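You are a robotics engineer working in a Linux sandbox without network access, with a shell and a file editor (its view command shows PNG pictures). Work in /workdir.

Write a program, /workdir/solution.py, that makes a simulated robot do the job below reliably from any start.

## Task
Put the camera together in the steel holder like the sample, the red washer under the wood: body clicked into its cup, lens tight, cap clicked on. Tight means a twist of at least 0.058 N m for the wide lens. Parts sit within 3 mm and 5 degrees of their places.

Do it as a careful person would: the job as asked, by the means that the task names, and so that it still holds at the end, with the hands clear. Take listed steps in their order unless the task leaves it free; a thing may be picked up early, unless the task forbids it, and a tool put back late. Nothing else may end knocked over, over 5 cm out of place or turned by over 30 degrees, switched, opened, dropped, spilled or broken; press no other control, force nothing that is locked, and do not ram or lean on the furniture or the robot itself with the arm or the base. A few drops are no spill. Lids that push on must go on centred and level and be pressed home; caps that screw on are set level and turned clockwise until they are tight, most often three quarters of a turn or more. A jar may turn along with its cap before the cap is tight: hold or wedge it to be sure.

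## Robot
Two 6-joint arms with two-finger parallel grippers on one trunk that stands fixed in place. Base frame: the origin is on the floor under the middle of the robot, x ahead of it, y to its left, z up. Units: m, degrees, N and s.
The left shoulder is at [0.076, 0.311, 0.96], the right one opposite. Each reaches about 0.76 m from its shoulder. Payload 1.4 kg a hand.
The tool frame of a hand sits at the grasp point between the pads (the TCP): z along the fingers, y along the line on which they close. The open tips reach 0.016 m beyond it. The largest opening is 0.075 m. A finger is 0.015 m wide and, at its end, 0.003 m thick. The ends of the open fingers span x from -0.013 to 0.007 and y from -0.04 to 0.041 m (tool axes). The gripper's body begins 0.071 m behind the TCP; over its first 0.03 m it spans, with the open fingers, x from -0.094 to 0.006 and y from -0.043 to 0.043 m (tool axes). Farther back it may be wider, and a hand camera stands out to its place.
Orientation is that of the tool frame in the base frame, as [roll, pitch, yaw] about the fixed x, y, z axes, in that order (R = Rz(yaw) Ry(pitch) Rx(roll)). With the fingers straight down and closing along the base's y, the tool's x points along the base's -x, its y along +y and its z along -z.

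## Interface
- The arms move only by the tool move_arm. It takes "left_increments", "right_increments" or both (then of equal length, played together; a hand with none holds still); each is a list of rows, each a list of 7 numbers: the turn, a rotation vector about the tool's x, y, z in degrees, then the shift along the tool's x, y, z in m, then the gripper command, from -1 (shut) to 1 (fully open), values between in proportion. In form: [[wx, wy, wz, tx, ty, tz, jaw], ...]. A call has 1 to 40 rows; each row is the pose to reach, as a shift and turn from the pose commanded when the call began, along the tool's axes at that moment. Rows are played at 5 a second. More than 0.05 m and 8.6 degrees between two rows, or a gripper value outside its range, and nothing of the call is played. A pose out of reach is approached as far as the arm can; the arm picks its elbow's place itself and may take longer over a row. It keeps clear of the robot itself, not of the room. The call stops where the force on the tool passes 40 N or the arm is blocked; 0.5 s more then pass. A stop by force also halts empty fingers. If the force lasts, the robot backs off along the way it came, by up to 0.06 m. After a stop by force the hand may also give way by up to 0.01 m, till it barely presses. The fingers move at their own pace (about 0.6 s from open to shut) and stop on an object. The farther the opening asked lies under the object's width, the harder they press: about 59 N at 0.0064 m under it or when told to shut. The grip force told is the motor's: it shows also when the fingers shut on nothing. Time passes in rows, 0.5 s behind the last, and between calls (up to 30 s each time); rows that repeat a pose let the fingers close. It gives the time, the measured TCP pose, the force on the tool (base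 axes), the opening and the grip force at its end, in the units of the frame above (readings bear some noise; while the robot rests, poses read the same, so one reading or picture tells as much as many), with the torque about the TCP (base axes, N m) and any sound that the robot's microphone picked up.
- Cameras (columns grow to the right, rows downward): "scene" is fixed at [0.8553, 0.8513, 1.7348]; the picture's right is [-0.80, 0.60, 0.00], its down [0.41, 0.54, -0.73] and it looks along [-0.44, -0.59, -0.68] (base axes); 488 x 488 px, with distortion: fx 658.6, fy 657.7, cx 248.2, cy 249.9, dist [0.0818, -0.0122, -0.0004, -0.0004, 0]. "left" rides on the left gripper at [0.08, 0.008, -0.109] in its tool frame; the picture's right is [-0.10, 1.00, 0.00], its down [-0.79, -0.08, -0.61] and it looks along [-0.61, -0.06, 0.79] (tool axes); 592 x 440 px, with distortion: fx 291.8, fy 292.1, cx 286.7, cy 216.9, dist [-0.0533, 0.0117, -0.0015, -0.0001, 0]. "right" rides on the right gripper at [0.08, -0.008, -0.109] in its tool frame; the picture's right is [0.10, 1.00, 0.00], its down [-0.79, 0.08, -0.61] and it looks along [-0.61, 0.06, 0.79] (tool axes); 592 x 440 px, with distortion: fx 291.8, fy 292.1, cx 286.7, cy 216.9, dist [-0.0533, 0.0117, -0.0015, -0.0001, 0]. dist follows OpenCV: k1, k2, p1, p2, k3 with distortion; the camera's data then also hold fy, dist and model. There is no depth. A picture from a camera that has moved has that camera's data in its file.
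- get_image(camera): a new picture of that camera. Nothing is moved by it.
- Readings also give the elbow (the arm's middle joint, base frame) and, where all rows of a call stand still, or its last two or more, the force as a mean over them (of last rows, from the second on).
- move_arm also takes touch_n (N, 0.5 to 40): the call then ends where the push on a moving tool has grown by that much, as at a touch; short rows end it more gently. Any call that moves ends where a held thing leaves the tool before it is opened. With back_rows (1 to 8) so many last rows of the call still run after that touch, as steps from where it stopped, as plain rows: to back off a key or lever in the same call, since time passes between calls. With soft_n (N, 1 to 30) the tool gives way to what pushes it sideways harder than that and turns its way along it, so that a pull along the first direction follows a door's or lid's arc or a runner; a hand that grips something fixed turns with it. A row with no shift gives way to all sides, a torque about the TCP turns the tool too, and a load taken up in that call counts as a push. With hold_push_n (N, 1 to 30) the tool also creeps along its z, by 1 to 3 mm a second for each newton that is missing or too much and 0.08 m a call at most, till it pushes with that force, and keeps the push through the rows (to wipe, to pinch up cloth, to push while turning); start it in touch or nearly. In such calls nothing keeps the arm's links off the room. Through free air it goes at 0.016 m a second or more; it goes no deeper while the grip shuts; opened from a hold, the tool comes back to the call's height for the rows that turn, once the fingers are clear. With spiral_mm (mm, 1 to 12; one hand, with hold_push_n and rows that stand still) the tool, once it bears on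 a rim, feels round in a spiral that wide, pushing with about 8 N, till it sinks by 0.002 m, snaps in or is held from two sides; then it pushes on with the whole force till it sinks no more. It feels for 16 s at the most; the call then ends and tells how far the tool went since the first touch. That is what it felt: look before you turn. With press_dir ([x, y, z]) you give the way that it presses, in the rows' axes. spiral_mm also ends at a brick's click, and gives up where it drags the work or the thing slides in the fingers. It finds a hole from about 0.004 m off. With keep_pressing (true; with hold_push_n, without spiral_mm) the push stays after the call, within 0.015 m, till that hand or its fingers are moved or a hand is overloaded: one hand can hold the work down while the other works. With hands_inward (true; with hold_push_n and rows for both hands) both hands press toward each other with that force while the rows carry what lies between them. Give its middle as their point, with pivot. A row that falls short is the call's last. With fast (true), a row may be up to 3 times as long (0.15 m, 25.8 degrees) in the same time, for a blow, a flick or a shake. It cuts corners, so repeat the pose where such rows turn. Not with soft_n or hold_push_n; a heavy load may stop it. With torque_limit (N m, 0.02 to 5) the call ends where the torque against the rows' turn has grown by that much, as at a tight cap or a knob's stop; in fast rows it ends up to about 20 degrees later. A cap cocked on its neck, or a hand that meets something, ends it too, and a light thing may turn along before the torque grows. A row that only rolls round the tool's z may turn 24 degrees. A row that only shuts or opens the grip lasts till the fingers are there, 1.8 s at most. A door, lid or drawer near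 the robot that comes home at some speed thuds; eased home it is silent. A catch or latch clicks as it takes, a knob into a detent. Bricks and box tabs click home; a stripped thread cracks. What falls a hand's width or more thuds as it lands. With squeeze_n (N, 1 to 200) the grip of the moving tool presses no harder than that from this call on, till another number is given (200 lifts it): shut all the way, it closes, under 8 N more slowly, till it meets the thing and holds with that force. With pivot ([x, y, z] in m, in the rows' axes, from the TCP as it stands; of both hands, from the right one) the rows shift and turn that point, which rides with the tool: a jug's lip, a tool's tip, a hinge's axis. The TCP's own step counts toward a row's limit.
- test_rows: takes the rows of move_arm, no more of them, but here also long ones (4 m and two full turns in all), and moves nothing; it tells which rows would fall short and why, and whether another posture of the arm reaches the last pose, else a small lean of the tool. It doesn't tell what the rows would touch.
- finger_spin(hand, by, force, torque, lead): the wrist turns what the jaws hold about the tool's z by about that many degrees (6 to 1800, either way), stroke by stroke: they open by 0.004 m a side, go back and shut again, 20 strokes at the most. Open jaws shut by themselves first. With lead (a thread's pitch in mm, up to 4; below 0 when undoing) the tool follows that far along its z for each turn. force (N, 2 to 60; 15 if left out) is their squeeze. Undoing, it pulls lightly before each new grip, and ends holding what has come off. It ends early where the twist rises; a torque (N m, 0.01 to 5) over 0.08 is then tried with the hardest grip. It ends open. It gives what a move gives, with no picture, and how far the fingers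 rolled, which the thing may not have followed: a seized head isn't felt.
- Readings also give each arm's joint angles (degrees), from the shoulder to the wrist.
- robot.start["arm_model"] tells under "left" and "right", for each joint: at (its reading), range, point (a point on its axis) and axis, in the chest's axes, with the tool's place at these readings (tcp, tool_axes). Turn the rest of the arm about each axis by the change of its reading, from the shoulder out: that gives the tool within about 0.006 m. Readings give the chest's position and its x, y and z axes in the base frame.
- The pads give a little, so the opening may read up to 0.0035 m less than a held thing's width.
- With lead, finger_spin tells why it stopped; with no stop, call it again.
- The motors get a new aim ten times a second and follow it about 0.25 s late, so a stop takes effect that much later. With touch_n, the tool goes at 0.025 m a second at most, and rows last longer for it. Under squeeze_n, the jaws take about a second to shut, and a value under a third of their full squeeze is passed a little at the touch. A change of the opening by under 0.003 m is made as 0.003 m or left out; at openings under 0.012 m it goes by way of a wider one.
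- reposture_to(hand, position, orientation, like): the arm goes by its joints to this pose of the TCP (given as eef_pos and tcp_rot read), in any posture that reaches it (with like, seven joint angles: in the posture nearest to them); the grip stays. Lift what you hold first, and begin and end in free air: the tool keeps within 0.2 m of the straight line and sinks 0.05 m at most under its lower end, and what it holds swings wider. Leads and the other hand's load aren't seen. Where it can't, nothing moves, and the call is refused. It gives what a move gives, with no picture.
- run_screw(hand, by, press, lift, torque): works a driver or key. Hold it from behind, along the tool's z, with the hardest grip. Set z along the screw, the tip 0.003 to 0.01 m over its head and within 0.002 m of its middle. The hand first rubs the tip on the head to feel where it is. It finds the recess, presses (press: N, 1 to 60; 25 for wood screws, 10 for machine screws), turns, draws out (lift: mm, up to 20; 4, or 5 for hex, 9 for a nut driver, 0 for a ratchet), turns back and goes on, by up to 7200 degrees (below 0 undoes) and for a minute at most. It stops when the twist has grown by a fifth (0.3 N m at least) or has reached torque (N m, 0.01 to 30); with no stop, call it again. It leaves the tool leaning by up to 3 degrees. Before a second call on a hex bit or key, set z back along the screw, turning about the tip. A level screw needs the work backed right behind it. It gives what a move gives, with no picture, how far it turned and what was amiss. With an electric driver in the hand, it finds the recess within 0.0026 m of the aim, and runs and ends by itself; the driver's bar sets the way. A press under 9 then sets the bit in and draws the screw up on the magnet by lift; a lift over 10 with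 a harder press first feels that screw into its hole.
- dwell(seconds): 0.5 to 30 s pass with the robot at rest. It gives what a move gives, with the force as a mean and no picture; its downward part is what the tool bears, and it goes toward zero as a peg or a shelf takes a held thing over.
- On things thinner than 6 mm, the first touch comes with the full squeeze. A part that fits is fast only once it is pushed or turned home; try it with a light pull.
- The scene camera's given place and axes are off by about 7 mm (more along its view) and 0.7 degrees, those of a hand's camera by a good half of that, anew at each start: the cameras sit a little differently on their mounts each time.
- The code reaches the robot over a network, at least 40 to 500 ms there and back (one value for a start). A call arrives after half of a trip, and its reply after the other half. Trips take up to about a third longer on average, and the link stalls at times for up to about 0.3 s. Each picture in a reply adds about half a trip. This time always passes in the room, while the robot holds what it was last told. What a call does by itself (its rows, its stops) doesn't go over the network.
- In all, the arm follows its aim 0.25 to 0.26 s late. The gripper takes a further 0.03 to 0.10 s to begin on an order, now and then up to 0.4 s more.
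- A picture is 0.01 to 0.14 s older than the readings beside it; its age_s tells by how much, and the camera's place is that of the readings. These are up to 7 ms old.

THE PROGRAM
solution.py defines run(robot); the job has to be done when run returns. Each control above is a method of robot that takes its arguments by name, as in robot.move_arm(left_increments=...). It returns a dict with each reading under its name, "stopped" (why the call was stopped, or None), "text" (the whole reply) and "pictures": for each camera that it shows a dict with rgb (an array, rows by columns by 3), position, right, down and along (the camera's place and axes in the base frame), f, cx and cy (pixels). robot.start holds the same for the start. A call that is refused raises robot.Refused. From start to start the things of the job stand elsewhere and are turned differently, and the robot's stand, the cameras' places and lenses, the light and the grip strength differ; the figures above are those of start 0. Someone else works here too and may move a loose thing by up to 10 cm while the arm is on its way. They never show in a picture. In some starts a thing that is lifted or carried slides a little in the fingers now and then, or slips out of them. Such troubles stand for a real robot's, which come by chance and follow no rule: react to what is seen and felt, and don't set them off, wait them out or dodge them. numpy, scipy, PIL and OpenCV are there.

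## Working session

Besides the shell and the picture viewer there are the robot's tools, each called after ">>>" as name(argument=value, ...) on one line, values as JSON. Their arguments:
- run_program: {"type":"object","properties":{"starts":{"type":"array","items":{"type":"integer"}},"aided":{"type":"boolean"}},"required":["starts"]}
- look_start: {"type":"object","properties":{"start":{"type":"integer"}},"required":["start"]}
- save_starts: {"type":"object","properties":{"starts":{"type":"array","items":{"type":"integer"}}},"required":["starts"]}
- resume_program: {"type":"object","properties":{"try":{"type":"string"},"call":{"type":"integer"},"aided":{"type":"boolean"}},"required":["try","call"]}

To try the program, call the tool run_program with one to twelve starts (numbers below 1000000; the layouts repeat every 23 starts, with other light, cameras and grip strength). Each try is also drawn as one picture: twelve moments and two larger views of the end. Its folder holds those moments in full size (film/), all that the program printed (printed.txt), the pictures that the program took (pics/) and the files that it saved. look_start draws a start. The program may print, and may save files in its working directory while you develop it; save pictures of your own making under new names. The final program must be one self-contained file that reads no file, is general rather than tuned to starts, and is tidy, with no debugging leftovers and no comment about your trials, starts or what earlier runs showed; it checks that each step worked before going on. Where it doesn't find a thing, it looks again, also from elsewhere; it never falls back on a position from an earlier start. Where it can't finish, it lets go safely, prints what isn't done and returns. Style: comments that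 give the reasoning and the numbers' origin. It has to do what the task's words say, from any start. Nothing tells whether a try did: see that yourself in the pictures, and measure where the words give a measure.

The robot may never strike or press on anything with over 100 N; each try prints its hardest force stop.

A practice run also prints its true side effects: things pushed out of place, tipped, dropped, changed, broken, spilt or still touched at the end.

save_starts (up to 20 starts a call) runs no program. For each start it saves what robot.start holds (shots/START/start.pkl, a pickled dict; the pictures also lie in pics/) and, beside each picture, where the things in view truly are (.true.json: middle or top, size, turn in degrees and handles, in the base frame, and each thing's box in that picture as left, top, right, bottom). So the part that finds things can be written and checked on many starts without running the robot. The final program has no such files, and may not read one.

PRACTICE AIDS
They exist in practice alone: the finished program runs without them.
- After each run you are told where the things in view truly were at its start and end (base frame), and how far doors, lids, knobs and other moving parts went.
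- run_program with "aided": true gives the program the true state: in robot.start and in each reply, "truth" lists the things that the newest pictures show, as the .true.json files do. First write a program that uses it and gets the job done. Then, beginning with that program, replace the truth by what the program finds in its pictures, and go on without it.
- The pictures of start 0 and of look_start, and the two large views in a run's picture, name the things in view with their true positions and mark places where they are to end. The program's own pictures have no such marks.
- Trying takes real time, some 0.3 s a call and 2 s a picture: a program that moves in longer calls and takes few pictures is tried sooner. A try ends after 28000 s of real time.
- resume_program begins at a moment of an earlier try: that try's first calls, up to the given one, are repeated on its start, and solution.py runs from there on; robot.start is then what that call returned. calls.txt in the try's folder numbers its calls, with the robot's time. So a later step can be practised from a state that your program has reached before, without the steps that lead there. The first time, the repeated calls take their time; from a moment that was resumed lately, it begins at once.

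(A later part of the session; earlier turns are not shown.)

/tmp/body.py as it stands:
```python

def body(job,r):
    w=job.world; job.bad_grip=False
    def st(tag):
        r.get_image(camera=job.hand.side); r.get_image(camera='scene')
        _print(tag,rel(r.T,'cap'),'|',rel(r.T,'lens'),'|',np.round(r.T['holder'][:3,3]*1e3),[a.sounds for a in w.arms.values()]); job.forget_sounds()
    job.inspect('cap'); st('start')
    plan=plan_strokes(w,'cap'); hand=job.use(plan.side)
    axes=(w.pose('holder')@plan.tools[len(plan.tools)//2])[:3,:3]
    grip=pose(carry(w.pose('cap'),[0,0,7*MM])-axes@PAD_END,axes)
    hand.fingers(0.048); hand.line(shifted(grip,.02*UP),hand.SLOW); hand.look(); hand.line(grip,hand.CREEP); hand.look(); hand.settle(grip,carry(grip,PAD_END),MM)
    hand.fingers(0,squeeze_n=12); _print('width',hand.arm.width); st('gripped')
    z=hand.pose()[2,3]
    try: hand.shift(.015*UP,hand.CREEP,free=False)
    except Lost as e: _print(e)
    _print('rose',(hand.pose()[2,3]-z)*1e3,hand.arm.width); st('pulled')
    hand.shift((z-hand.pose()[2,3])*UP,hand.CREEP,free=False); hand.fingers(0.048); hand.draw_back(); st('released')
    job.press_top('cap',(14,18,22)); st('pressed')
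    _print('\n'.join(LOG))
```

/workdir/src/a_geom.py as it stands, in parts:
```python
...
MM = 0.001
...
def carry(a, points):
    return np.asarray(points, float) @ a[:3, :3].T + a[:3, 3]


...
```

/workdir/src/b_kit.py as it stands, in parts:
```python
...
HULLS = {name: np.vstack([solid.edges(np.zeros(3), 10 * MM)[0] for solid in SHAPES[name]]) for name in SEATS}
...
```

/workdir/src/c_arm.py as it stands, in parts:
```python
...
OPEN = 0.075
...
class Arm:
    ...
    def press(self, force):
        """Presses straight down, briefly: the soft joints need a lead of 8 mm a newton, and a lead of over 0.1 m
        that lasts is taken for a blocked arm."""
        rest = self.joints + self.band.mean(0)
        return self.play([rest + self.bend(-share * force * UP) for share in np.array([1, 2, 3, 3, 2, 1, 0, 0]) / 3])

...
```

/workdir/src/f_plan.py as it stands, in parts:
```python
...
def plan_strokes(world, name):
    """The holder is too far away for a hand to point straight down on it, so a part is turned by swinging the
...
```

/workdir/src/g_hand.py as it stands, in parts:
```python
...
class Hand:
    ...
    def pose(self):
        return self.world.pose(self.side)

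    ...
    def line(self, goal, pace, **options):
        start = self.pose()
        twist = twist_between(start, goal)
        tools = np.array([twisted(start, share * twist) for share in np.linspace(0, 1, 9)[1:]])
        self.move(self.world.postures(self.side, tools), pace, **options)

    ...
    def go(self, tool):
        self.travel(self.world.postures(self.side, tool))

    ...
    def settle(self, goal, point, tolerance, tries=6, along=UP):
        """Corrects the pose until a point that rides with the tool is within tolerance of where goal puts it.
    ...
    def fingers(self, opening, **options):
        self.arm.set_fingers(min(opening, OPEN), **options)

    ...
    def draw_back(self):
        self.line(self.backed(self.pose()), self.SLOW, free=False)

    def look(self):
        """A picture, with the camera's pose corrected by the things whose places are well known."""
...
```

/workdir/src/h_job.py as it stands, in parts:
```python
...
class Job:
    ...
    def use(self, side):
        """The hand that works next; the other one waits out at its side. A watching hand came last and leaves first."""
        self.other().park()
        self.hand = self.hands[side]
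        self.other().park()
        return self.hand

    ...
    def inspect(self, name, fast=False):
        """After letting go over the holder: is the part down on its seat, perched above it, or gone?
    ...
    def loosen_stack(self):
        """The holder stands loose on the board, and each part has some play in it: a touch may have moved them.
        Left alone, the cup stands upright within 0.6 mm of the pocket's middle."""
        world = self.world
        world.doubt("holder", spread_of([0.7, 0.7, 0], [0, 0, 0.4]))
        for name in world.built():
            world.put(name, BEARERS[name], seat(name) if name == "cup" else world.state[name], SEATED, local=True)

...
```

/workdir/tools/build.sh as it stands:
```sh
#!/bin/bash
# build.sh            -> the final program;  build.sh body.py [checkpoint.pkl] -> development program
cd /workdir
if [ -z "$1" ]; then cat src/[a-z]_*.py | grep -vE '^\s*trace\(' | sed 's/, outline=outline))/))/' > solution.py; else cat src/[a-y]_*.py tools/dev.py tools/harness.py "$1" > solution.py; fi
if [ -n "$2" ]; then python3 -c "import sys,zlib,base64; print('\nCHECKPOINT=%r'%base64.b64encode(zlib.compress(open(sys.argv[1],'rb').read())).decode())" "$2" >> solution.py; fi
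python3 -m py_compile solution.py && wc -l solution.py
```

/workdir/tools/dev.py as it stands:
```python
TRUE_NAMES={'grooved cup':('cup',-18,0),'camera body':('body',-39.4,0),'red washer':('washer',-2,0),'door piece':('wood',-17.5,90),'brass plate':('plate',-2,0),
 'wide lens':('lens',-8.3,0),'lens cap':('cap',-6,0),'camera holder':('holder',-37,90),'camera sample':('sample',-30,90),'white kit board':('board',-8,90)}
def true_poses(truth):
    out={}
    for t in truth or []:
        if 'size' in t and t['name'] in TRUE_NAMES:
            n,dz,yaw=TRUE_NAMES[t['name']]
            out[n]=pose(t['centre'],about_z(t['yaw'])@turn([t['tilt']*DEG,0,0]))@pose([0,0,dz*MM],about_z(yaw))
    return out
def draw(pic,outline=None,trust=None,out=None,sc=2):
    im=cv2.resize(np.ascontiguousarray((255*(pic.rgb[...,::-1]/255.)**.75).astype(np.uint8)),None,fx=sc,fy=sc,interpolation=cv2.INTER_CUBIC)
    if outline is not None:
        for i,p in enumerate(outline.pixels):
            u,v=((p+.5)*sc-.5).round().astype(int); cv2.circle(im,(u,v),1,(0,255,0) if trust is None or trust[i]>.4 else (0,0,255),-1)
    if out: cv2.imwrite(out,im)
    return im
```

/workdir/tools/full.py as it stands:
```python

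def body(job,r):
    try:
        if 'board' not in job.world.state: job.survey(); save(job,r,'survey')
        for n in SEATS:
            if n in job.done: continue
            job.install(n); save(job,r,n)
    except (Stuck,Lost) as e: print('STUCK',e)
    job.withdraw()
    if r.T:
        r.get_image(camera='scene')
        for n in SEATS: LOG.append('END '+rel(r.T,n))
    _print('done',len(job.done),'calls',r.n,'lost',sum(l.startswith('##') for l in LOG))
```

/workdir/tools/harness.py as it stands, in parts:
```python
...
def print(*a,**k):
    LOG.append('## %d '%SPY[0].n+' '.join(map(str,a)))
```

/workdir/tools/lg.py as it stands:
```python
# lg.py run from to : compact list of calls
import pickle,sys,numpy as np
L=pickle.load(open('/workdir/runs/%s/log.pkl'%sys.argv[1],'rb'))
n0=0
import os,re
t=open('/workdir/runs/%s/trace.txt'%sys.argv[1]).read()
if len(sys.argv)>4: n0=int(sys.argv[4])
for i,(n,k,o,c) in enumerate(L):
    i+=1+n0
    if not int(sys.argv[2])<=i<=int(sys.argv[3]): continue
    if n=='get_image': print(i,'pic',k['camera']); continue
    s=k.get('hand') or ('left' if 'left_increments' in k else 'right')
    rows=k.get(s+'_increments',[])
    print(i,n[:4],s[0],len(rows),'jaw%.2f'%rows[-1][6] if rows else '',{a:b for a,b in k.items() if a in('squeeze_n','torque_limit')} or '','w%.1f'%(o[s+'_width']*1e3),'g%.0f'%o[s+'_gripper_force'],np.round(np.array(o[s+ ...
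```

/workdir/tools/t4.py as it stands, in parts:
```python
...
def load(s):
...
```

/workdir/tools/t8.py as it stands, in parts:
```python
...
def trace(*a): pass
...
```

```bash
cd /workdir; cat tools/ck.py; python3 tools/lg.py 050_start162 459 473 | cut -c1-220; python3 tools/ck.py 050_start162 461; cat > tools/captest.py <<'EOF'

def body(job,r):
    world=job.world; name='cap'
    hand=job.hand; hand.held=None
    job.inspect('cap')
    tip=np.array([6,0,15.5])*MM
    plan=plan_strokes(world,name)
    hand,axes=job.use(plan.side),(world.pose("holder")@plan.tools[len(plan.tools)//2])[:3,:3]
    def above(height):
        return pose(carry(world.pose(name),[0,0,HULLS[name][:,2].max()+height])-axes@tip,axes)
    hand.go(above(25*MM)); hand.fingers(0,squeeze_n=20); hand.look()
    hand.line(above(4*MM),0.6*hand.SLOW); hand.look()
    hand.settle(above(4*MM),carry(above(4*MM),tip),0.8*MM)
    hand.line(above(0),hand.CREEP,free=False)
    r.get_image(camera=hand.side); trace('touch','cap')
    for force in (6,10,14,18,22,26):
        hand.arm.press(force); r.get_image(camera=hand.side); trace('press','cap',force,r.T['holder'][:3,3]*1e3)
    hand.draw_back(); hand.fingers(OPEN); job.loosen_stack(); job.inspect(name,True)
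    r.get_image(camera='scene'); trace('end','cap'); trace('end','lens'); trace('end','wood')
EOF
tools/build.sh tools/captest.py /tmp/ck.pkl
```

```text
# ck.py RUN CALL : checkpoint /tmp/ck.pkl from the snapshot at that picture call
import pickle,sys
S=pickle.load(open('/workdir/runs/%s/snaps.pkl'%sys.argv[1],'rb'))
open('/tmp/ck.pkl','wb').write(next(x[3] for x in S if x[0]==int(sys.argv[2])))
459 move r 2 jaw0.13  w42.4 g0 [598.6 -55.4 894.2] [13.5, 51.3, 0.0, 66.2, 20.2, 38.5, -40.5] 
460 move r 14 jaw0.13  w42.4 g0 [596.4 -66.9 930. ] [12.4, 48.5, 0.0, 62.7, 27.9, 38.0, -42.0] 
461 pic right
462 move r 21 jaw0.13  w42.4 g0 [597.8 -42.4 923.2] [24.8, 43.2, 0.0, 68.3, 21.5, 87.2, 0.1] 
463 move r 2 jaw-1.00 {'squeeze_n': 20} w0.0 g41 [599.6 -41.8 925.7] [24.7, 43.1, 0.0, 68.0, 21.3, 87.1, 0.2] 
464 pic right
465 move r 14 jaw-1.00  w0.0 g41 [599.  -43.7 902.4] [24.5, 44.2, 0.0, 71.3, 17.5, 86.8, 0.5] 
466 pic right
467 move r 10 jaw-1.00  w0.0 g41 [599.  -42.3 903.6] [24.7, 44.1, 0.0, 71.2, 17.5, 86.8, -0.3] 
468 move r 9 jaw-1.00  w0.0 g41 [599.7 -43.9 904.6] [24.6, 44.2, 0.0, 70.8, 17.9, 87.2, 0.0] 
469 move r 11 jaw-1.00  w0.0 g40 [601.5 -44.  901. ] [24.4, 44.6, 0.0, 71.2, 16.8, 86.9, 0.3] 
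470 move r 8 jaw-1.00  w0.0 g41 [601.2 -41.8 903.2] [24.7, 44.6, 0.0, 70.5, 17.6, 87.0, 0.3] 
471 move r 14 jaw-1.00  w0.0 g41 [593.4 -44.8 943. ] [24.7, 41.0, 0.0, 67.7, 23.9, 86.9, 0.3] 
472 move r 2 jaw1.00  w75.0 g0 [593.5 -45.3 943.2] [24.6, 40.9, 0.0, 67.7, 24.0, 86.9, 0.3] 
473 pic right
2320 solution.py
```

>>> resume_program(try="050_start162", call=461, aided=true)

```text
start 162: the program ran to its end; ended at 1301 s after 24 calls; force stops 0; side effects: none; picture: runs/052_start162/film.png
truly, at the start (base frame, m): grooved cup middle [0.431, 0.081, 0.776], turned 41.0 degrees; red washer middle [0.49, 0.165, 0.767], turned -90.0 degrees; door piece middle [0.43, -0.274, 0.775], turned -112.0 degrees; brass plate middle [0.585, 0.17, 0.767], turned -90.0 degrees; camera body middle [0.43, 0.141, 0.772], turned -60.0 degrees; wide lens middle [0.545, 0.085, 0.766], turned 13.0 degrees; lens cap middle [0.416, -0.021, 0.763], turned 6.0 degrees; white kit board middle [0.545, -0.04, 0.766], turned -90.0 degrees; camera sample middle [0.593, -0.23, 0.788], turned -90.0 degrees; camera holder middle [0.605, -0.04, 0.795], turned -90.0 degrees
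truly, at the end (base frame, m): grooved cup middle [0.605, -0.041, 0.788], turned -45.0 degrees; red washer middle [0.605, -0.04, 0.813], turned -99.0 degrees; door piece middle [0.605, -0.041, 0.833], turned 89.0 degrees; brass plate middle [0.606, -0.041, 0.852], turned -112.0 degrees; camera body middle [0.605, -0.041, 0.823], turned 87.0 degrees; wide lens middle [0.605, -0.041, 0.862], turned -17.0 degrees; lens cap middle [0.605, -0.041, 0.87], turned -41.0 degrees; camera holder middle [0.605, -0.04, 0.795], turned -90.0 degrees; white kit board middle [0.545, -0.04, 0.766], turned -90.0 degrees; camera sample middle [0.593, -0.23, 0.788], turned -90.0 degrees; camera antenna middle [0.838, 0.1, 0.817], turned to 1.3 degrees (shut 0.0, open 90.0); usb cable middle [0.837, 0.033, 0.755]; fisheye lens middle [0.851, 0.108, 0.835], turned -90.0 degrees; focus ring middle [0.851, 0.108, 0.824], turned to 60.0 degrees (shut 0.0, open 120.0); usb charger middle [0.88, -0.027, 0.782], turned -163.0 degrees; door camera middle [0.851, 0.108, 0.792], turned -152.0 degrees
truly, parts that move: left mouse button turns from 0 (shut) to 2 (open) degrees: -0 at the start, -0 to -0 on the way, -0 at the end; right mouse button turns from 0 (shut) to 2 (open) degrees: -0 at the start, -0 to -0 on the way, -0 at the end; left arrow key slides from 0 (shut) to 2 (open) mm: -0 at the start, -0 to -0 on the way, -0 at the end; right control key slides from 0 (shut) to 2 (open) mm: -0 at the start, -0 to -0 on the way, -0 at the end; right alt key slides from 0 (shut) to 2 (open) mm: -0 at the start, -0 to -0 on the way, -0 at the end; right arrow key slides from 0 (shut) to 2 (open) mm: -0 at the start, -0 to -0 on the way, -0 at the end; space key slides from 0 (shut) to 2 (open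) mm: -0 at the start, -0 to -0 on the way, -0 at the end; menu key slides from 0 (shut) to 2 (open) mm: -0 at the start, -0 to -0 on the way, -0 at the end
```

```bash
cd /workdir; cp keep/sol_051.py solution.py; cut -c1-170 runs/052_start162/trace.txt; ls runs/052_start162/pics | tail -4; python3 - <<'EOF'
import pickle
L=pickle.load(open('/workdir/runs/052_start162/log.pkl','rb'))
for x in L[-3:]:
    for t in x[2].get('truth') or []:
        if 'cap' in str(t.get('name')) or 'wide' in str(t.get('name')): print(t)
for run in ('050_start145','050_start160','050_start162','050_start170'):
    L=pickle.load(open('/workdir/runs/%s/log.pkl'%run,'rb'))
    print(run,[t for t in L[-1][2]['truth'] if 'cap' in t['name']])
EOF
```

```text
462 inspect cap [w1.68] [0.  0.  0.5 0.  0.  0. ] T: 0.0 -1.0 106.0 t0 y-42 E: 0.0 -0.5 106.2 t0 y-0
469 touch cap T: 0.0 -1.0 106.0 t0 y-42 E: -0.1 -0.4 106.3 t0 y-0
   !470 heard: snap
471 press cap 6 [605. -40. 758.] T: 0.0 -1.0 106.0 t0 y-42 E: -0.1 -0.4 106.3 t0 y-0
473 press cap 10 [605. -40. 758.] T: 0.0 -1.0 106.0 t0 y-42 E: -0.1 -0.4 106.3 t0 y-0
475 press cap 14 [605. -40. 758.] T: 0.0 -1.0 106.0 t0 y-42 E: -0.1 -0.4 106.3 t0 y-0
477 press cap 18 [605. -40. 758.] T: 0.0 -1.0 106.0 t0 y-41 E: -0.1 -0.4 106.3 t0 y-0
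479 press cap 22 [605. -40. 758.] T: 1.0 -1.0 106.0 t0 y-41 E: -0.1 -0.4 106.3 t0 y-0
481 press cap 26 [605. -40. 758.] T: 1.0 -1.0 106.0 t0 y-41 E: -0.1 -0.4 106.3 t0 y-0
484 inspect cap fast T: 0.0 -1.0 106.0 t0 y-41 E: -0.0 -0.4 106.2 t0 y-0
485 end cap T: 0.0 -1.0 106.0 t0 y-41 E: -0.0 -0.4 106.2 t0 y-0
485 end lens T: 0.0 -1.0 95.7 t0 y-17 E: -0.1 -0.4 96.7 t0 y-0
485 end wood T: 0.0 -1.0 57.5 t0 y179 E: -0.3 -1.0 57.1 t0 y-0
540_right.json
540_right.png
542_scene.json
542_scene.png
{'name': 'wide lens', 'centre': [0.605, -0.041, 0.862], 'size': [0.03, 0.03, 0.017], 'yaw': -17.0, 'tilt': 0, 'foot_top_z': [0.854, 0.871]}
{'name': 'lens cap', 'centre': [0.605, -0.041, 0.87], 'size': [0.035, 0.035, 0.012], 'yaw': -41.0, 'tilt': 0, 'foot_top_z': [0.864, 0.876]}
{'name': 'wide lens', 'centre': [0.605, -0.041, 0.862], 'size': [0.03, 0.03, 0.017], 'yaw': -17.0, 'tilt': 0, 'foot_top_z': [0.854, 0.871]}
{'name': 'lens cap', 'centre': [0.605, -0.041, 0.87], 'size': [0.035, 0.035, 0.012], 'yaw': -41.0, 'tilt': 0, 'foot_top_z': [0.864, 0.876]}
{'name': 'wide lens', 'centre': [0.605, -0.041, 0.862], 'size': [0.03, 0.03, 0.017], 'yaw': -17.0, 'tilt': 0, 'foot_top_z': [0.854, 0.871]}
{'name': 'lens cap', 'centre': [0.605, -0.041, 0.87], 'size': [0.035, 0.035, 0.012], 'yaw': -41.0, 'tilt': 0, 'foot_top_z': [0.864, 0.876]}
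050_start145 [{'name': 'lens cap', 'centre': [0.555, -0.091, 0.868], 'size': [0.035, 0.035, 0.012], 'yaw': 95.0, 'tilt': 0, 'foot_top_z': [0.862, 0.874]}]
050_start160 [{'name': 'lens cap', 'centre': [0.605, 0.06, 0.868], 'size': [0.035, 0.035, 0.012], 'yaw': 152.0, 'tilt': 0, 'foot_top_z': [0.862, 0.874]}]
050_start162 [{'name': 'lens cap', 'centre': [0.605, -0.041, 0.87], 'size': [0.035, 0.035, 0.012], 'yaw': -42.0, 'tilt': 0, 'foot_top_z': [0.864, 0.876]}]
050_start170 [{'name': 'lens cap', 'centre': [0.655, 0.109, 0.87], 'size': [0.035, 0.035, 0.012], 'yaw': -7.0, 'tilt': 0, 'foot_top_z': [0.864, 0.876]}]
```

```bash
cd /workdir; cmp keep/sol_051.py runs/051_start173/solution.py && echo same; tools/build.sh tools/full.py
```

```text
same
2312 solution.py
```

>>> run_program(starts=[185,186,187,188,189,190,191,192,193,194,195,201], aided=true)

```text
start 185: the program ran to its end; ended at 1458 s after 502 calls; force stops 0; side effects: none; picture: runs/053_start185/film.png
truly, at the start (base frame, m): grooved cup middle [0.431, 0.081, 0.776], turned 41.0 degrees; red washer middle [0.49, 0.165, 0.767], turned -90.0 degrees; door piece middle [0.43, -0.274, 0.775], turned -112.0 degrees; brass plate middle [0.585, 0.17, 0.767], turned -90.0 degrees; camera body middle [0.43, 0.141, 0.772], turned -60.0 degrees; wide lens middle [0.545, 0.085, 0.766], turned 13.0 degrees; lens cap middle [0.416, -0.021, 0.763], turned 6.0 degrees; white kit board middle [0.545, -0.04, 0.766], turned -90.0 degrees; camera sample middle [0.593, -0.23, 0.788], turned -90.0 degrees; camera holder middle [0.605, -0.04, 0.795], turned -90.0 degrees
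truly, at the end (base frame, m): grooved cup middle [0.605, -0.04, 0.788], turned -46.0 degrees; door piece middle [0.605, -0.04, 0.833], turned 91.0 degrees; brass plate middle [0.605, -0.04, 0.852], turned -119.0 degrees; wide lens middle [0.605, -0.04, 0.862], turned -38.0 degrees; lens cap middle [0.605, -0.04, 0.87], turned 68.0 degrees; camera sample middle [0.593, -0.23, 0.788], turned -90.0 degrees
truly, parts that move: left mouse button turns from 0 (shut) to 2 (open) degrees: -0 at the start, -0 to -0 on the way, -0 at the end; scroll wheel turns from 0 (shut) to 360 (open) degrees: -0 at the start, -0 to -0 on the way, -0 at the end; right mouse button turns from 0 (shut) to 2 (open) degrees: -0 at the start, -0 to -0 on the way, -0 at the end; left arrow key slides from 0 (shut) to 2 (open) mm: -0 at the start, -0 to -0 on the way, -0 at the end; right control key slides from 0 (shut) to 2 (open) mm: -0 at the start, -0 to -0 on the way, -0 at the end; right alt key slides from 0 (shut) to 2 (open) mm: -0 at the start, -0 to -0 on the way, -0 at the end; camera antenna turns from 0 (shut) to 90 (open) degrees: 1.3 at the start, 1.3 to 1.3 on the way, 1.3 at the end; focus ring turns from 0 (shut) to 120 (open) degrees: 60 at the start, 60 to 60 on the way, 60 at the end
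done 7 calls 502 lost 0

start 186: the program ran to its end; ended at 1251 s after 435 calls; force stops 0; side effects: none; picture: runs/053_start186/film.png
truly, at the start (base frame, m): grooved cup middle [0.379, 0.032, 0.776], turned -14.0 degrees; red washer middle [0.44, 0.215, 0.767], turned -90.0 degrees; door piece middle [0.425, -0.093, 0.775], turned -80.0 degrees; brass plate middle [0.535, 0.22, 0.767], turned -90.0 degrees; camera body middle [0.436, 0.042, 0.772], turned 48.0 degrees; wide lens middle [0.557, 0.286, 0.766], turned 173.0 degrees; lens cap middle [0.451, 0.161, 0.764], turned -2.0 degrees; white kit board middle [0.495, 0.01, 0.766], turned -90.0 degrees; camera sample middle [0.543, -0.18, 0.788], turned -90.0 degrees; camera holder middle [0.555, 0.01, 0.795], turned -90.0 degrees; left mouse button middle [0.637, 0.419, 0.763], turned to -0.0 degrees (shut 0.0, open 2.0)
truly, at the end (base frame, m): grooved cup middle [0.555, 0.009, 0.788], turned -42.0 degrees; door piece middle [0.554, 0.01, 0.833], turned -91.0 degrees; brass plate middle [0.555, 0.009, 0.852], turned -103.0 degrees; wide lens middle [0.555, 0.009, 0.862], turned 114.0 degrees; lens cap middle [0.555, 0.009, 0.87], turned 12.0 degrees; camera sample middle [0.543, -0.18, 0.788], turned -90.0 degrees
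truly, parts that move: left mouse button turns from 0 (shut) to 2 (open) degrees: -0 at the start, -0 to -0 on the way, -0 at the end; right mouse button turns from 0 (shut) to 2 (open) degrees: -0 at the start, -0 to -0 on the way, -0 at the end; down arrow key slides from 0 (shut) to 2 (open) mm: -0 at the start, -0 to -0 on the way, -0 at the end; right control key slides from 0 (shut) to 2 (open) mm: -0 at the start, -0 to -0 on the way, -0 at the end; left arrow key slides from 0 (shut) to 2 (open) mm: -0 at the start, -0 to -0 on the way, -0 at the end; scroll wheel turns from 0 (shut) to 360 (open) degrees: -0 at the start, -0 to -0 on the way, -0 at the end; camera antenna turns from 0 (shut) to 90 (open) degrees: 1.3 at the start, 1.3 to 1.3 on the way, 1.3 at the end; focus ring turns from 0 (shut) to 120 (open) degrees: 60 at the start, 60 to 60 on the way, 60 at the end
done 7 calls 435 lost 0

start 187: the program ran to its end; ended at 1228 s after 446 calls; force stops 0; side effects: none; picture: runs/053_start187/film.png
truly, at the start (base frame, m): grooved cup middle [0.383, -0.033, 0.776], turned 8.0 degrees; red washer middle [0.44, 0.215, 0.767], turned -90.0 degrees; door piece middle [0.433, -0.14, 0.775], turned -90.0 degrees; brass plate middle [0.535, 0.22, 0.767], turned -90.0 degrees; camera body middle [0.526, 0.296, 0.772], turned -119.0 degrees; wide lens middle [0.379, 0.154, 0.766], turned 98.0 degrees; lens cap middle [0.466, 0.03, 0.764], turned -160.0 degrees; white kit board middle [0.495, 0.01, 0.766], turned -90.0 degrees; camera sample middle [0.543, -0.18, 0.788], turned -90.0 degrees; camera holder middle [0.555, 0.01, 0.795], turned -90.0 degrees; left mouse button middle [0.637, 0.419, 0.763], turned to -0.0 degrees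 (shut 0.0, open 2.0)
truly, at the end (base frame, m): grooved cup middle [0.555, 0.009, 0.788], turned 103.0 degrees; door piece middle [0.555, 0.009, 0.833], turned -91.0 degrees; brass plate middle [0.556, 0.009, 0.852], turned -44.0 degrees; wide lens middle [0.555, 0.009, 0.862], turned -22.0 degrees; lens cap middle [0.556, 0.009, 0.87], turned 140.0 degrees; camera sample middle [0.543, -0.18, 0.788], turned -90.0 degrees
truly, parts that move: left mouse button turns from 0 (shut) to 2 (open) degrees: -0 at the start, -0 to -0 on the way, -0 at the end; right mouse button turns from 0 (shut) to 2 (open) degrees: -0 at the start, -0 to -0 on the way, -0 at the end; left arrow key slides from 0 (shut) to 2 (open) mm: -0 at the start, -0 to -0 on the way, -0 at the end; right control key slides from 0 (shut) to 2 (open) mm: -0 at the start, -0 to -0 on the way, -0 at the end; right alt key slides from 0 (shut) to 2 (open) mm: -0 at the start, -0 to -0 on the way, -0 at the end; right arrow key slides from 0 (shut) to 2 (open) mm: -0 at the start, -0 to -0 on the way, -0 at the end; scroll wheel turns from 0 (shut) to 360 (open) degrees: -0 at the start, -0 to -0 on the way, -0 at the end; camera antenna turns from 0 (shut) to 90 (open) degrees: 1.3 at the start, 1.3 to 1.3 on the way, 1.3 at the end
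done 7 calls 446 lost 2

start 188: the program ran to its end; ended at 1424 s after 514 calls; force stops 0; side effects: none; picture: runs/053_start188/film.png
truly, at the start (base frame, m): grooved cup middle [0.546, 0.191, 0.776], turned 11.0 degrees; red washer middle [0.54, 0.115, 0.767], turned -90.0 degrees; door piece middle [0.498, -0.329, 0.775], turned -133.0 degrees; brass plate middle [0.635, 0.12, 0.767], turned -90.0 degrees; camera body middle [0.594, 0.191, 0.772], turned -49.0 degrees; wide lens middle [0.482, -0.026, 0.766], turned -16.0 degrees; lens cap middle [0.485, 0.04, 0.764], turned 83.0 degrees; white kit board middle [0.595, -0.09, 0.766], turned -90.0 degrees; camera holder middle [0.655, -0.09, 0.795], turned -90.0 degrees; camera sample middle [0.643, -0.28, 0.788], turned -90.0 degrees
truly, at the end (base frame, m): grooved cup middle [0.655, -0.09, 0.788], turned -37.0 degrees; door piece middle [0.655, -0.09, 0.833], turned 88.0 degrees; brass plate middle [0.655, -0.091, 0.852], turned -68.0 degrees; wide lens middle [0.655, -0.09, 0.862], turned -127.0 degrees; lens cap middle [0.655, -0.09, 0.868], turned 122.0 degrees
truly, parts that move: left mouse button turns from 0 (shut) to 2 (open) degrees: -0 at the start, -0 to -0 on the way, -0 at the end; right mouse button turns from 0 (shut) to 2 (open) degrees: -0 at the start, -0 to -0 on the way, -0 at the end; space key slides from 0 (shut) to 2 (open) mm: -0 at the start, -0 to -0 on the way, -0 at the end; scroll wheel turns from 0 (shut) to 360 (open) degrees: -0 at the start, -0 to -0 on the way, -0 at the end; right control key slides from 0 (shut) to 2 (open) mm: -0 at the start, -0 to -0 on the way, -0 at the end; right alt key slides from 0 (shut) to 2 (open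) mm: -0 at the start, -0 to -0 on the way, -0 at the end; camera antenna turns from 0 (shut) to 90 (open) degrees: 1.3 at the start, 1.3 to 1.3 on the way, 1.3 at the end; focus ring turns from 0 (shut) to 120 (open) degrees: 60 at the start, 60 to 60 on the way, 60 at the end
done 7 calls 514 lost 2

start 189: the program ran to its end; ended at 1245 s after 455 calls; force stops 0; side effects: none; picture: runs/053_start189/film.png
truly, at the start (base frame, m): grooved cup middle [0.498, 0.087, 0.776], turned -115.0 degrees; red washer middle [0.54, 0.265, 0.767], turned -90.0 degrees; door piece middle [0.533, -0.09, 0.775], turned -90.0 degrees; brass plate middle [0.635, 0.27, 0.767], turned -90.0 degrees; camera body middle [0.468, 0.151, 0.769], turned -77.0 degrees; wide lens middle [0.501, 0.024, 0.766], turned 32.0 degrees; lens cap middle [0.471, -0.08, 0.764], turned -140.0 degrees; white kit board middle [0.595, 0.06, 0.766], turned -90.0 degrees; camera holder middle [0.655, 0.06, 0.795], turned -90.0 degrees; camera sample middle [0.643, -0.13, 0.788], turned -90.0 degrees
truly, at the end (base frame, m): door piece middle [0.655, 0.06, 0.833], turned -92.0 degrees; brass plate middle [0.655, 0.059, 0.852], turned -69.0 degrees; wide lens middle [0.655, 0.06, 0.862], turned -55.0 degrees; lens cap middle [0.655, 0.06, 0.868], turned -66.0 degrees
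truly, parts that move: left mouse button turns from 0 (shut) to 2 (open) degrees: -0 at the start, -0 to -0 on the way, -0 at the end; right mouse button turns from 0 (shut) to 2 (open) degrees: -0 at the start, -0 to -0 on the way, -0 at the end; left arrow key slides from 0 (shut) to 2 (open) mm: -0 at the start, -0 to -0 on the way, -0 at the end; right control key slides from 0 (shut) to 2 (open) mm: -0 at the start, -0 to -0 on the way, -0 at the end; right alt key slides from 0 (shut) to 2 (open) mm: -0 at the start, -0 to -0 on the way, -0 at the end; right arrow key slides from 0 (shut) to 2 (open) mm: -0 at the start, -0 to -0 on the way, -0 at the end; camera antenna turns from 0 (shut) to 90 (open) degrees: 1.3 at the start, 1.3 to 1.3 on the way, 1.3 at the end; power bank button slides from 0 (shut) to 2 (open) mm: -0 at the start, -0 to -0 on the way, -0 at the end
done 7 calls 455 lost 0

start 190: the program ran to its end; ended at 1494 s after 475 calls; force stops 0; side effects: none; picture: runs/053_start190/film.png
truly, at the start (base frame, m): grooved cup middle [0.443, -0.005, 0.765], turned 99.0 degrees; red washer middle [0.54, 0.265, 0.767], turned -90.0 degrees; door piece middle [0.497, -0.148, 0.775], turned 77.0 degrees; brass plate middle [0.635, 0.27, 0.767], turned -90.0 degrees; camera body middle [0.537, 0.017, 0.772], turned 156.0 degrees; wide lens middle [0.528, 0.342, 0.766], turned 124.0 degrees; lens cap middle [0.472, 0.179, 0.764], turned 49.0 degrees; camera sample middle [0.643, -0.13, 0.788], turned -90.0 degrees; white kit board middle [0.595, 0.06, 0.766], turned -90.0 degrees
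truly, at the end (base frame, m): door piece middle [0.655, 0.06, 0.833], turned 89.0 degrees; brass plate middle [0.655, 0.06, 0.852], turned -108.0 degrees; wide lens middle [0.655, 0.06, 0.862], turned 3.0 degrees; lens cap middle [0.655, 0.06, 0.87], turned -49.0 degrees
truly, parts that move: left mouse button turns from 0 (shut) to 2 (open) degrees: -0 at the start, -0 to -0 on the way, -0 at the end; right mouse button turns from 0 (shut) to 2 (open) degrees: -0 at the start, -0 to -0 on the way, -0 at the end; camera antenna turns from 0 (shut) to 90 (open) degrees: 1.3 at the start, 1.3 to 1.3 on the way, 1.3 at the end; left arrow key slides from 0 (shut) to 2 (open) mm: -0 at the start, -0 to -0 on the way, -0 at the end; right control key slides from 0 (shut) to 2 (open) mm: -0 at the start, -0 to -0 on the way, -0 at the end; right alt key slides from 0 (shut) to 2 (open) mm: -0 at the start, -0 to -0 on the way, -0 at the end; focus ring turns from 0 (shut) to 120 (open) degrees: 60 at the start, 60 to 60 on the way, 60 at the end; power bank button slides from 0 (shut) to 2 (open) mm: -0 at the start, -0 to -0 on the way, -0 at the end
done 7 calls 475 lost 2

start 191: the program ran to its end; ended at 1488 s after 487 calls; force stops 0; side effects: none; picture: runs/053_start191/film.png
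truly, at the start (base frame, m): grooved cup middle [0.413, 0.171, 0.776], turned -163.0 degrees; red washer middle [0.44, 0.115, 0.767], turned -90.0 degrees; door piece middle [0.36, 0.066, 0.774], turned -82.0 degrees; brass plate middle [0.535, 0.12, 0.767], turned -90.0 degrees; camera body middle [0.494, 0.048, 0.772], turned -70.0 degrees; wide lens middle [0.426, -0.335, 0.766], turned 141.0 degrees; lens cap middle [0.363, -0.028, 0.762], turned 11.0 degrees; white kit board middle [0.495, -0.09, 0.766], turned -90.0 degrees; camera holder middle [0.555, -0.09, 0.795], turned -90.0 degrees; camera sample middle [0.543, -0.28, 0.788], turned -90.0 degrees
truly, at the end (base frame, m): grooved cup middle [0.555, -0.091, 0.788], turned 160.0 degrees; door piece middle [0.555, -0.091, 0.833], turned -91.0 degrees; brass plate middle [0.555, -0.09, 0.852], turned -105.0 degrees; wide lens middle [0.555, -0.091, 0.862], turned -177.0 degrees; lens cap middle [0.555, -0.091, 0.868], turned -48.0 degrees; camera sample middle [0.543, -0.28, 0.788], turned -90.0 degrees
truly, parts that move: left mouse button turns from 0 (shut) to 2 (open) degrees: -0 at the start, -0 to -0 on the way, -0 at the end; scroll wheel turns from 0 (shut) to 360 (open) degrees: -0 at the start, -0 to -0 on the way, -0 at the end; right mouse button turns from 0 (shut) to 2 (open) degrees: -0 at the start, -0 to -0 on the way, -0 at the end; down arrow key slides from 0 (shut) to 2 (open) mm: -0 at the start, -0 to -0 on the way, -0 at the end; right control key slides from 0 (shut) to 2 (open) mm: -0 at the start, -0 to -0 on the way, -0 at the end; camera antenna turns from 0 (shut) to 90 (open) degrees: 1.3 at the start, 1.3 to 1.3 on the way, 1.3 at the end; focus ring turns from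 0 (shut) to 120 (open) degrees: 60 at the start, 60 to 60 on the way, 60 at the end; right alt key slides from 0 (shut) to 2 (open) mm: -0 at the start, -0 to -0 on the way, -0 at the end
done 7 calls 487 lost 2

start 192: the program ran to its end; ended at 1193 s after 433 calls; force stops 0; side effects: none; picture: runs/053_start192/film.png
truly, at the start (base frame, m): grooved cup middle [0.455, 0.204, 0.776], turned 47.0 degrees; red washer middle [0.39, 0.115, 0.767], turned -90.0 degrees; door piece middle [0.383, -0.24, 0.775], turned -90.0 degrees; brass plate middle [0.485, 0.12, 0.767], turned -90.0 degrees; camera body middle [0.387, 0.179, 0.772], turned -160.0 degrees; wide lens middle [0.322, -0.141, 0.766], turned 43.0 degrees; lens cap middle [0.322, -0.314, 0.764], turned -165.0 degrees; white kit board middle [0.445, -0.09, 0.766], turned -90.0 degrees; camera holder middle [0.505, -0.09, 0.795], turned -90.0 degrees; camera sample middle [0.493, -0.28, 0.788], turned -90.0 degrees; left mouse button middle [0.587, 0.319, 0.763], turned to -0.0 degrees (shut 0.0, open 2.0); scroll wheel middle [0.594, 0.331, 0.764], turned to -0.0 degrees (shut 0.0, open 360.0); left control key middle [0.604, 0.508, 0.759], slid to -0.0 (shut 0.0, open 0.002); function key middle [0.612, 0.491, 0.759], slid to -0.0 (shut 0.0, open 0.002); right mouse button middle [0.607, 0.332, 0.763], turned to -0.0 degrees (shut 0.0, open 2.0); menu key middle [0.62, 0.474, 0.759], slid to -0.0 (shut 0.0, open 0.002)
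truly, at the end (base frame, m): grooved cup middle [0.505, -0.09, 0.788], turned -16.0 degrees; door piece middle [0.504, -0.09, 0.833], turned -92.0 degrees; brass plate middle [0.505, -0.09, 0.852], turned -69.0 degrees; camera body middle [0.505, -0.09, 0.823], turned 86.0 degrees; wide lens middle [0.505, -0.09, 0.862], turned -99.0 degrees; lens cap middle [0.505, -0.09, 0.868], turned 156.0 degrees; camera sample middle [0.493, -0.28, 0.788], turned -90.0 degrees; left mouse button middle [0.587, 0.319, 0.763], turned to -0.0 degrees (shut 0.0, open 2.0); scroll wheel middle [0.594, 0.331, 0.764], turned to -0.0 degrees (shut 0.0, open 360.0); right mouse button middle [0.607, 0.332, 0.763], turned to -0.0 degrees (shut 0.0, open 2.0); computer mouse middle [0.612, 0.3, 0.762], turned 120.0 degrees
truly, parts that move: left mouse button turns from 0 (shut) to 2 (open) degrees: -0 at the start, -0 to -0 on the way, -0 at the end; scroll wheel turns from 0 (shut) to 360 (open) degrees: -0 at the start, -0 to -0 on the way, -0 at the end; left control key slides from 0 (shut) to 2 (open) mm: -0 at the start, -0 to -0 on the way, -0 at the end; function key slides from 0 (shut) to 2 (open) mm: -0 at the start, -0 to -0 on the way, -0 at the end; right mouse button turns from 0 (shut) to 2 (open) degrees: -0 at the start, -0 to -0 on the way, -0 at the end; menu key slides from 0 (shut) to 2 (open) mm: -0 at the start, -0 to -0 on the way, -0 at the end; left alt key slides from 0 (shut) to 2 (open) mm: -0 at the start, -0 to -0 on the way, -0 at the end; left shift key slides from 0 (shut) to 2 (open) mm: -0 at the start, -0 to -0 on the way, -0 at the end
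done 7 calls 433 lost 0

start 193: the program ran to its end; ended at 1280 s after 438 calls; force stops 0; side effects: none; picture: runs/053_start193/film.png
truly, at the start (base frame, m): grooved cup middle [0.693, 0.3, 0.776], turned 75.0 degrees; red washer middle [0.54, 0.315, 0.767], turned -90.0 degrees; door piece middle [0.495, -0.08, 0.775], turned -139.0 degrees; brass plate middle [0.635, 0.32, 0.767], turned -90.0 degrees; camera body middle [0.487, 0.159, 0.772], turned 128.0 degrees; wide lens middle [0.46, 0.37, 0.763], turned 11.0 degrees; lens cap middle [0.497, 0.083, 0.764], turned 7.0 degrees
truly, at the end (base frame, m): grooved cup middle [0.655, 0.11, 0.788], turned 55.0 degrees; door piece middle [0.655, 0.11, 0.833], turned -91.0 degrees; brass plate middle [0.655, 0.11, 0.852], turned -119.0 degrees; wide lens middle [0.655, 0.11, 0.862], turned -137.0 degrees; lens cap middle [0.655, 0.11, 0.868], turned -61.0 degrees
truly, parts that move: left mouse button turns from 0 (shut) to 2 (open) degrees: -0 at the start, -0 to -0 on the way, -0 at the end; right mouse button turns from 0 (shut) to 2 (open) degrees: -0 at the start, -0 to -0 on the way, -0 at the end; camera antenna turns from 0 (shut) to 90 (open) degrees: 1.3 at the start, 1.3 to 1.3 on the way, 1.3 at the end; left arrow key slides from 0 (shut) to 2 (open) mm: -0 at the start, -0 to -0 on the way, -0 at the end; right control key slides from 0 (shut) to 2 (open) mm: -0 at the start, -0 to -0 on the way, -0 at the end; focus ring turns from 0 (shut) to 120 (open) degrees: 60 at the start, 60 to 60 on the way, 60 at the end; power bank button slides from 0 (shut) to 2 (open) mm: -0 at the start, -0 to -0 on the way, -0 at the end; right shift key slides from 0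 (shut) to 2 (open) mm: -0 at the start, -0 to -0 on the way, -0 at the end
done 7 calls 438 lost 1

start 194: the program ran to its end; ended at 1443 s after 490 calls; force stops 0; side effects: none; picture: runs/053_start194/film.png
truly, at the start (base frame, m): grooved cup middle [0.539, 0.229, 0.776], turned 51.0 degrees; red washer middle [0.49, 0.165, 0.767], turned -90.0 degrees; door piece middle [0.451, -0.248, 0.775], turned 49.0 degrees; brass plate middle [0.585, 0.17, 0.767], turned -90.0 degrees; camera body middle [0.435, 0.098, 0.772], turned 110.0 degrees; wide lens middle [0.53, -0.037, 0.766], turned -109.0 degrees; lens cap middle [0.411, -0.087, 0.761], turned -133.0 degrees; white kit board middle [0.545, -0.04, 0.766], turned -90.0 degrees; camera sample middle [0.593, -0.23, 0.788], turned -90.0 degrees; camera holder middle [0.605, -0.04, 0.795], turned -90.0 degrees
truly, at the end (base frame, m): door piece middle [0.605, -0.039, 0.833], turned -91.0 degrees; brass plate middle [0.605, -0.039, 0.852], turned -61.0 degrees; wide lens middle [0.605, -0.04, 0.862], turned -146.0 degrees; lens cap middle [0.605, -0.04, 0.868], turned -24.0 degrees; camera sample middle [0.593, -0.23, 0.788], turned -90.0 degrees
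truly, parts that move: left mouse button turns from 0 (shut) to 2 (open) degrees: -0 at the start, -0 to -0 on the way, -0 at the end; right mouse button turns from 0 (shut) to 2 (open) degrees: -0 at the start, -0 to -0 on the way, -0 at the end; left arrow key slides from 0 (shut) to 2 (open) mm: -0 at the start, -0 to -0 on the way, -0 at the end; right control key slides from 0 (shut) to 2 (open) mm: -0 at the start, -0 to -0 on the way, -0 at the end; right alt key slides from 0 (shut) to 2 (open) mm: -0 at the start, -0 to -0 on the way, -0 at the end; right arrow key slides from 0 (shut) to 2 (open) mm: -0 at the start, -0 to -0 on the way, -0 at the end; scroll wheel turns from 0 (shut) to 360 (open) degrees: -0 at the start, -0 to -0 on the way, -0 at the end; camera antenna turns from 0 (shut) to 90 (open) degrees: 1.3 at the start, 1.3 to 1.3 on the way, 1.3 at the end
done 7 calls 490 lost 4

start 195: the program ran to its end; ended at 1269 s after 424 calls; force stops 0; side effects: none; picture: runs/053_start195/film.png
truly, at the start (base frame, m): grooved cup middle [0.464, 0.348, 0.776], turned 12.0 degrees; red washer middle [0.39, 0.265, 0.767], turned -90.0 degrees; door piece middle [0.372, -0.15, 0.775], turned -104.0 degrees; brass plate middle [0.485, 0.27, 0.767], turned -90.0 degrees; camera body middle [0.532, 0.188, 0.772], turned 25.0 degrees; wide lens middle [0.387, -0.019, 0.766], turned -105.0 degrees; lens cap middle [0.331, 0.115, 0.764], turned -151.0 degrees; white kit board middle [0.445, 0.06, 0.766], turned -90.0 degrees; camera sample middle [0.493, -0.13, 0.788], turned -90.0 degrees; camera holder middle [0.505, 0.06, 0.795], turned -90.0 degrees; left mouse button middle [0.587, 0.469, 0.763], turned to -0.0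 degrees (shut 0.0, open 2.0); right mouse button middle [0.607, 0.482, 0.763], turned to -0.0 degrees (shut 0.0, open 2.0)
truly, at the end (base frame, m): door piece middle [0.505, 0.061, 0.833], turned -92.0 degrees; brass plate middle [0.505, 0.061, 0.852], turned -50.0 degrees; wide lens middle [0.505, 0.06, 0.862], turned 172.0 degrees; lens cap middle [0.505, 0.06, 0.87], turned -112.0 degrees; left mouse button middle [0.587, 0.469, 0.763], turned to -0.0 degrees (shut 0.0, open 2.0); computer mouse middle [0.612, 0.45, 0.762], turned 120.0 degrees; memory card middle [0.614, -0.511, 0.752], turned -75.0 degrees; parts tray middle [0.615, -0.51, 0.755], turned -90.0 degrees; camera sample middle [0.493, -0.13, 0.788], turned -90.0 degrees
truly, parts that move: left mouse button turns from 0 (shut) to 2 (open) degrees: -0 at the start, -0 to -0 on the way, -0 at the end; right mouse button turns from 0 (shut) to 2 (open) degrees: -0 at the start, -0 to -0 on the way, -0 at the end; left arrow key slides from 0 (shut) to 2 (open) mm: -0 at the start, -0 to -0 on the way, -0 at the end; right control key slides from 0 (shut) to 2 (open) mm: -0 at the start, -0 to -0 on the way, -0 at the end; camera antenna turns from 0 (shut) to 90 (open) degrees: 1.3 at the start, 1.3 to 1.3 on the way, 1.3 at the end; power bank button slides from 0 (shut) to 2 (open) mm: -0 at the start, -0 to -0 on the way, -0 at the end; focus ring turns from 0 (shut) to 120 (open) degrees: 60 at the start, 60 to 60 on the way, 60 at the end; down arrow key slides from 0 (shut) to 2 (open) mm: -0 at the start, -0 to -0 on the way, -0 at the end
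done 7 calls 424 lost 0

start 201: the program ran to its end; ended at 1565 s after 479 calls; force stops 0; side effects: none; picture: runs/053_start201/film.png
truly, at the start (base frame, m): grooved cup middle [0.324, 0.025, 0.776], turned -19.0 degrees; red washer middle [0.39, 0.265, 0.767], turned -90.0 degrees; door piece middle [0.383, -0.09, 0.775], turned -90.0 degrees; brass plate middle [0.485, 0.27, 0.767], turned -90.0 degrees; camera body middle [0.397, 0.368, 0.769], turned -136.0 degrees; wide lens middle [0.414, 0.133, 0.766], turned -80.0 degrees; lens cap middle [0.433, 0.19, 0.764], turned 84.0 degrees; white kit board middle [0.445, 0.06, 0.766], turned -90.0 degrees; camera sample middle [0.493, -0.13, 0.788], turned -90.0 degrees; camera holder middle [0.505, 0.06, 0.795], turned -90.0 degrees; left mouse button middle [0.587, 0.469, 0.763], turned to -0.0 degrees (shut 0.0, open 2.0); computer mouse middle [0.612, 0.45, 0.762], turned 120.0 degrees; right mouse button middle [0.607, 0.482, 0.763], turned to -0.0 degrees (shut 0.0, open 2.0)
truly, at the end (base frame, m): door piece middle [0.505, 0.06, 0.833], turned -91.0 degrees; brass plate middle [0.505, 0.06, 0.852], turned -50.0 degrees; wide lens middle [0.505, 0.06, 0.862], turned -81.0 degrees; lens cap middle [0.505, 0.06, 0.87], turned 47.0 degrees; memory card middle [0.614, -0.511, 0.752], turned -75.0 degrees; parts tray middle [0.615, -0.51, 0.755], turned -90.0 degrees; camera sample middle [0.493, -0.13, 0.788], turned -90.0 degrees
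truly, parts that move: left mouse button turns from 0 (shut) to 2 (open) degrees: -0 at the start, -0 to -0 on the way, -0 at the end; right mouse button turns from 0 (shut) to 2 (open) degrees: -0 at the start, -0 to -0 on the way, -0 at the end; camera antenna turns from 0 (shut) to 90 (open) degrees: 1.3 at the start, 1.3 to 1.3 on the way, 1.3 at the end; down arrow key slides from 0 (shut) to 2 (open) mm: -0 at the start, -0 to -0 on the way, -0 at the end; focus ring turns from 0 (shut) to 120 (open) degrees: 60 at the start, 60 to 60 on the way, 60 at the end; power bank button slides from 0 (shut) to 2 (open) mm: -0 at the start, -0 to -0 on the way, -0 at the end; space key slides from 0 (shut) to 2 (open) mm: -0 at the start, -0 to -0 on the way, -0 at the end; right arrow key slides from 0 (shut) to 2 (open) mm: -0 at the start, -0 to -0 on the way, -0 at the end
done 7 calls 479 lost 3
```

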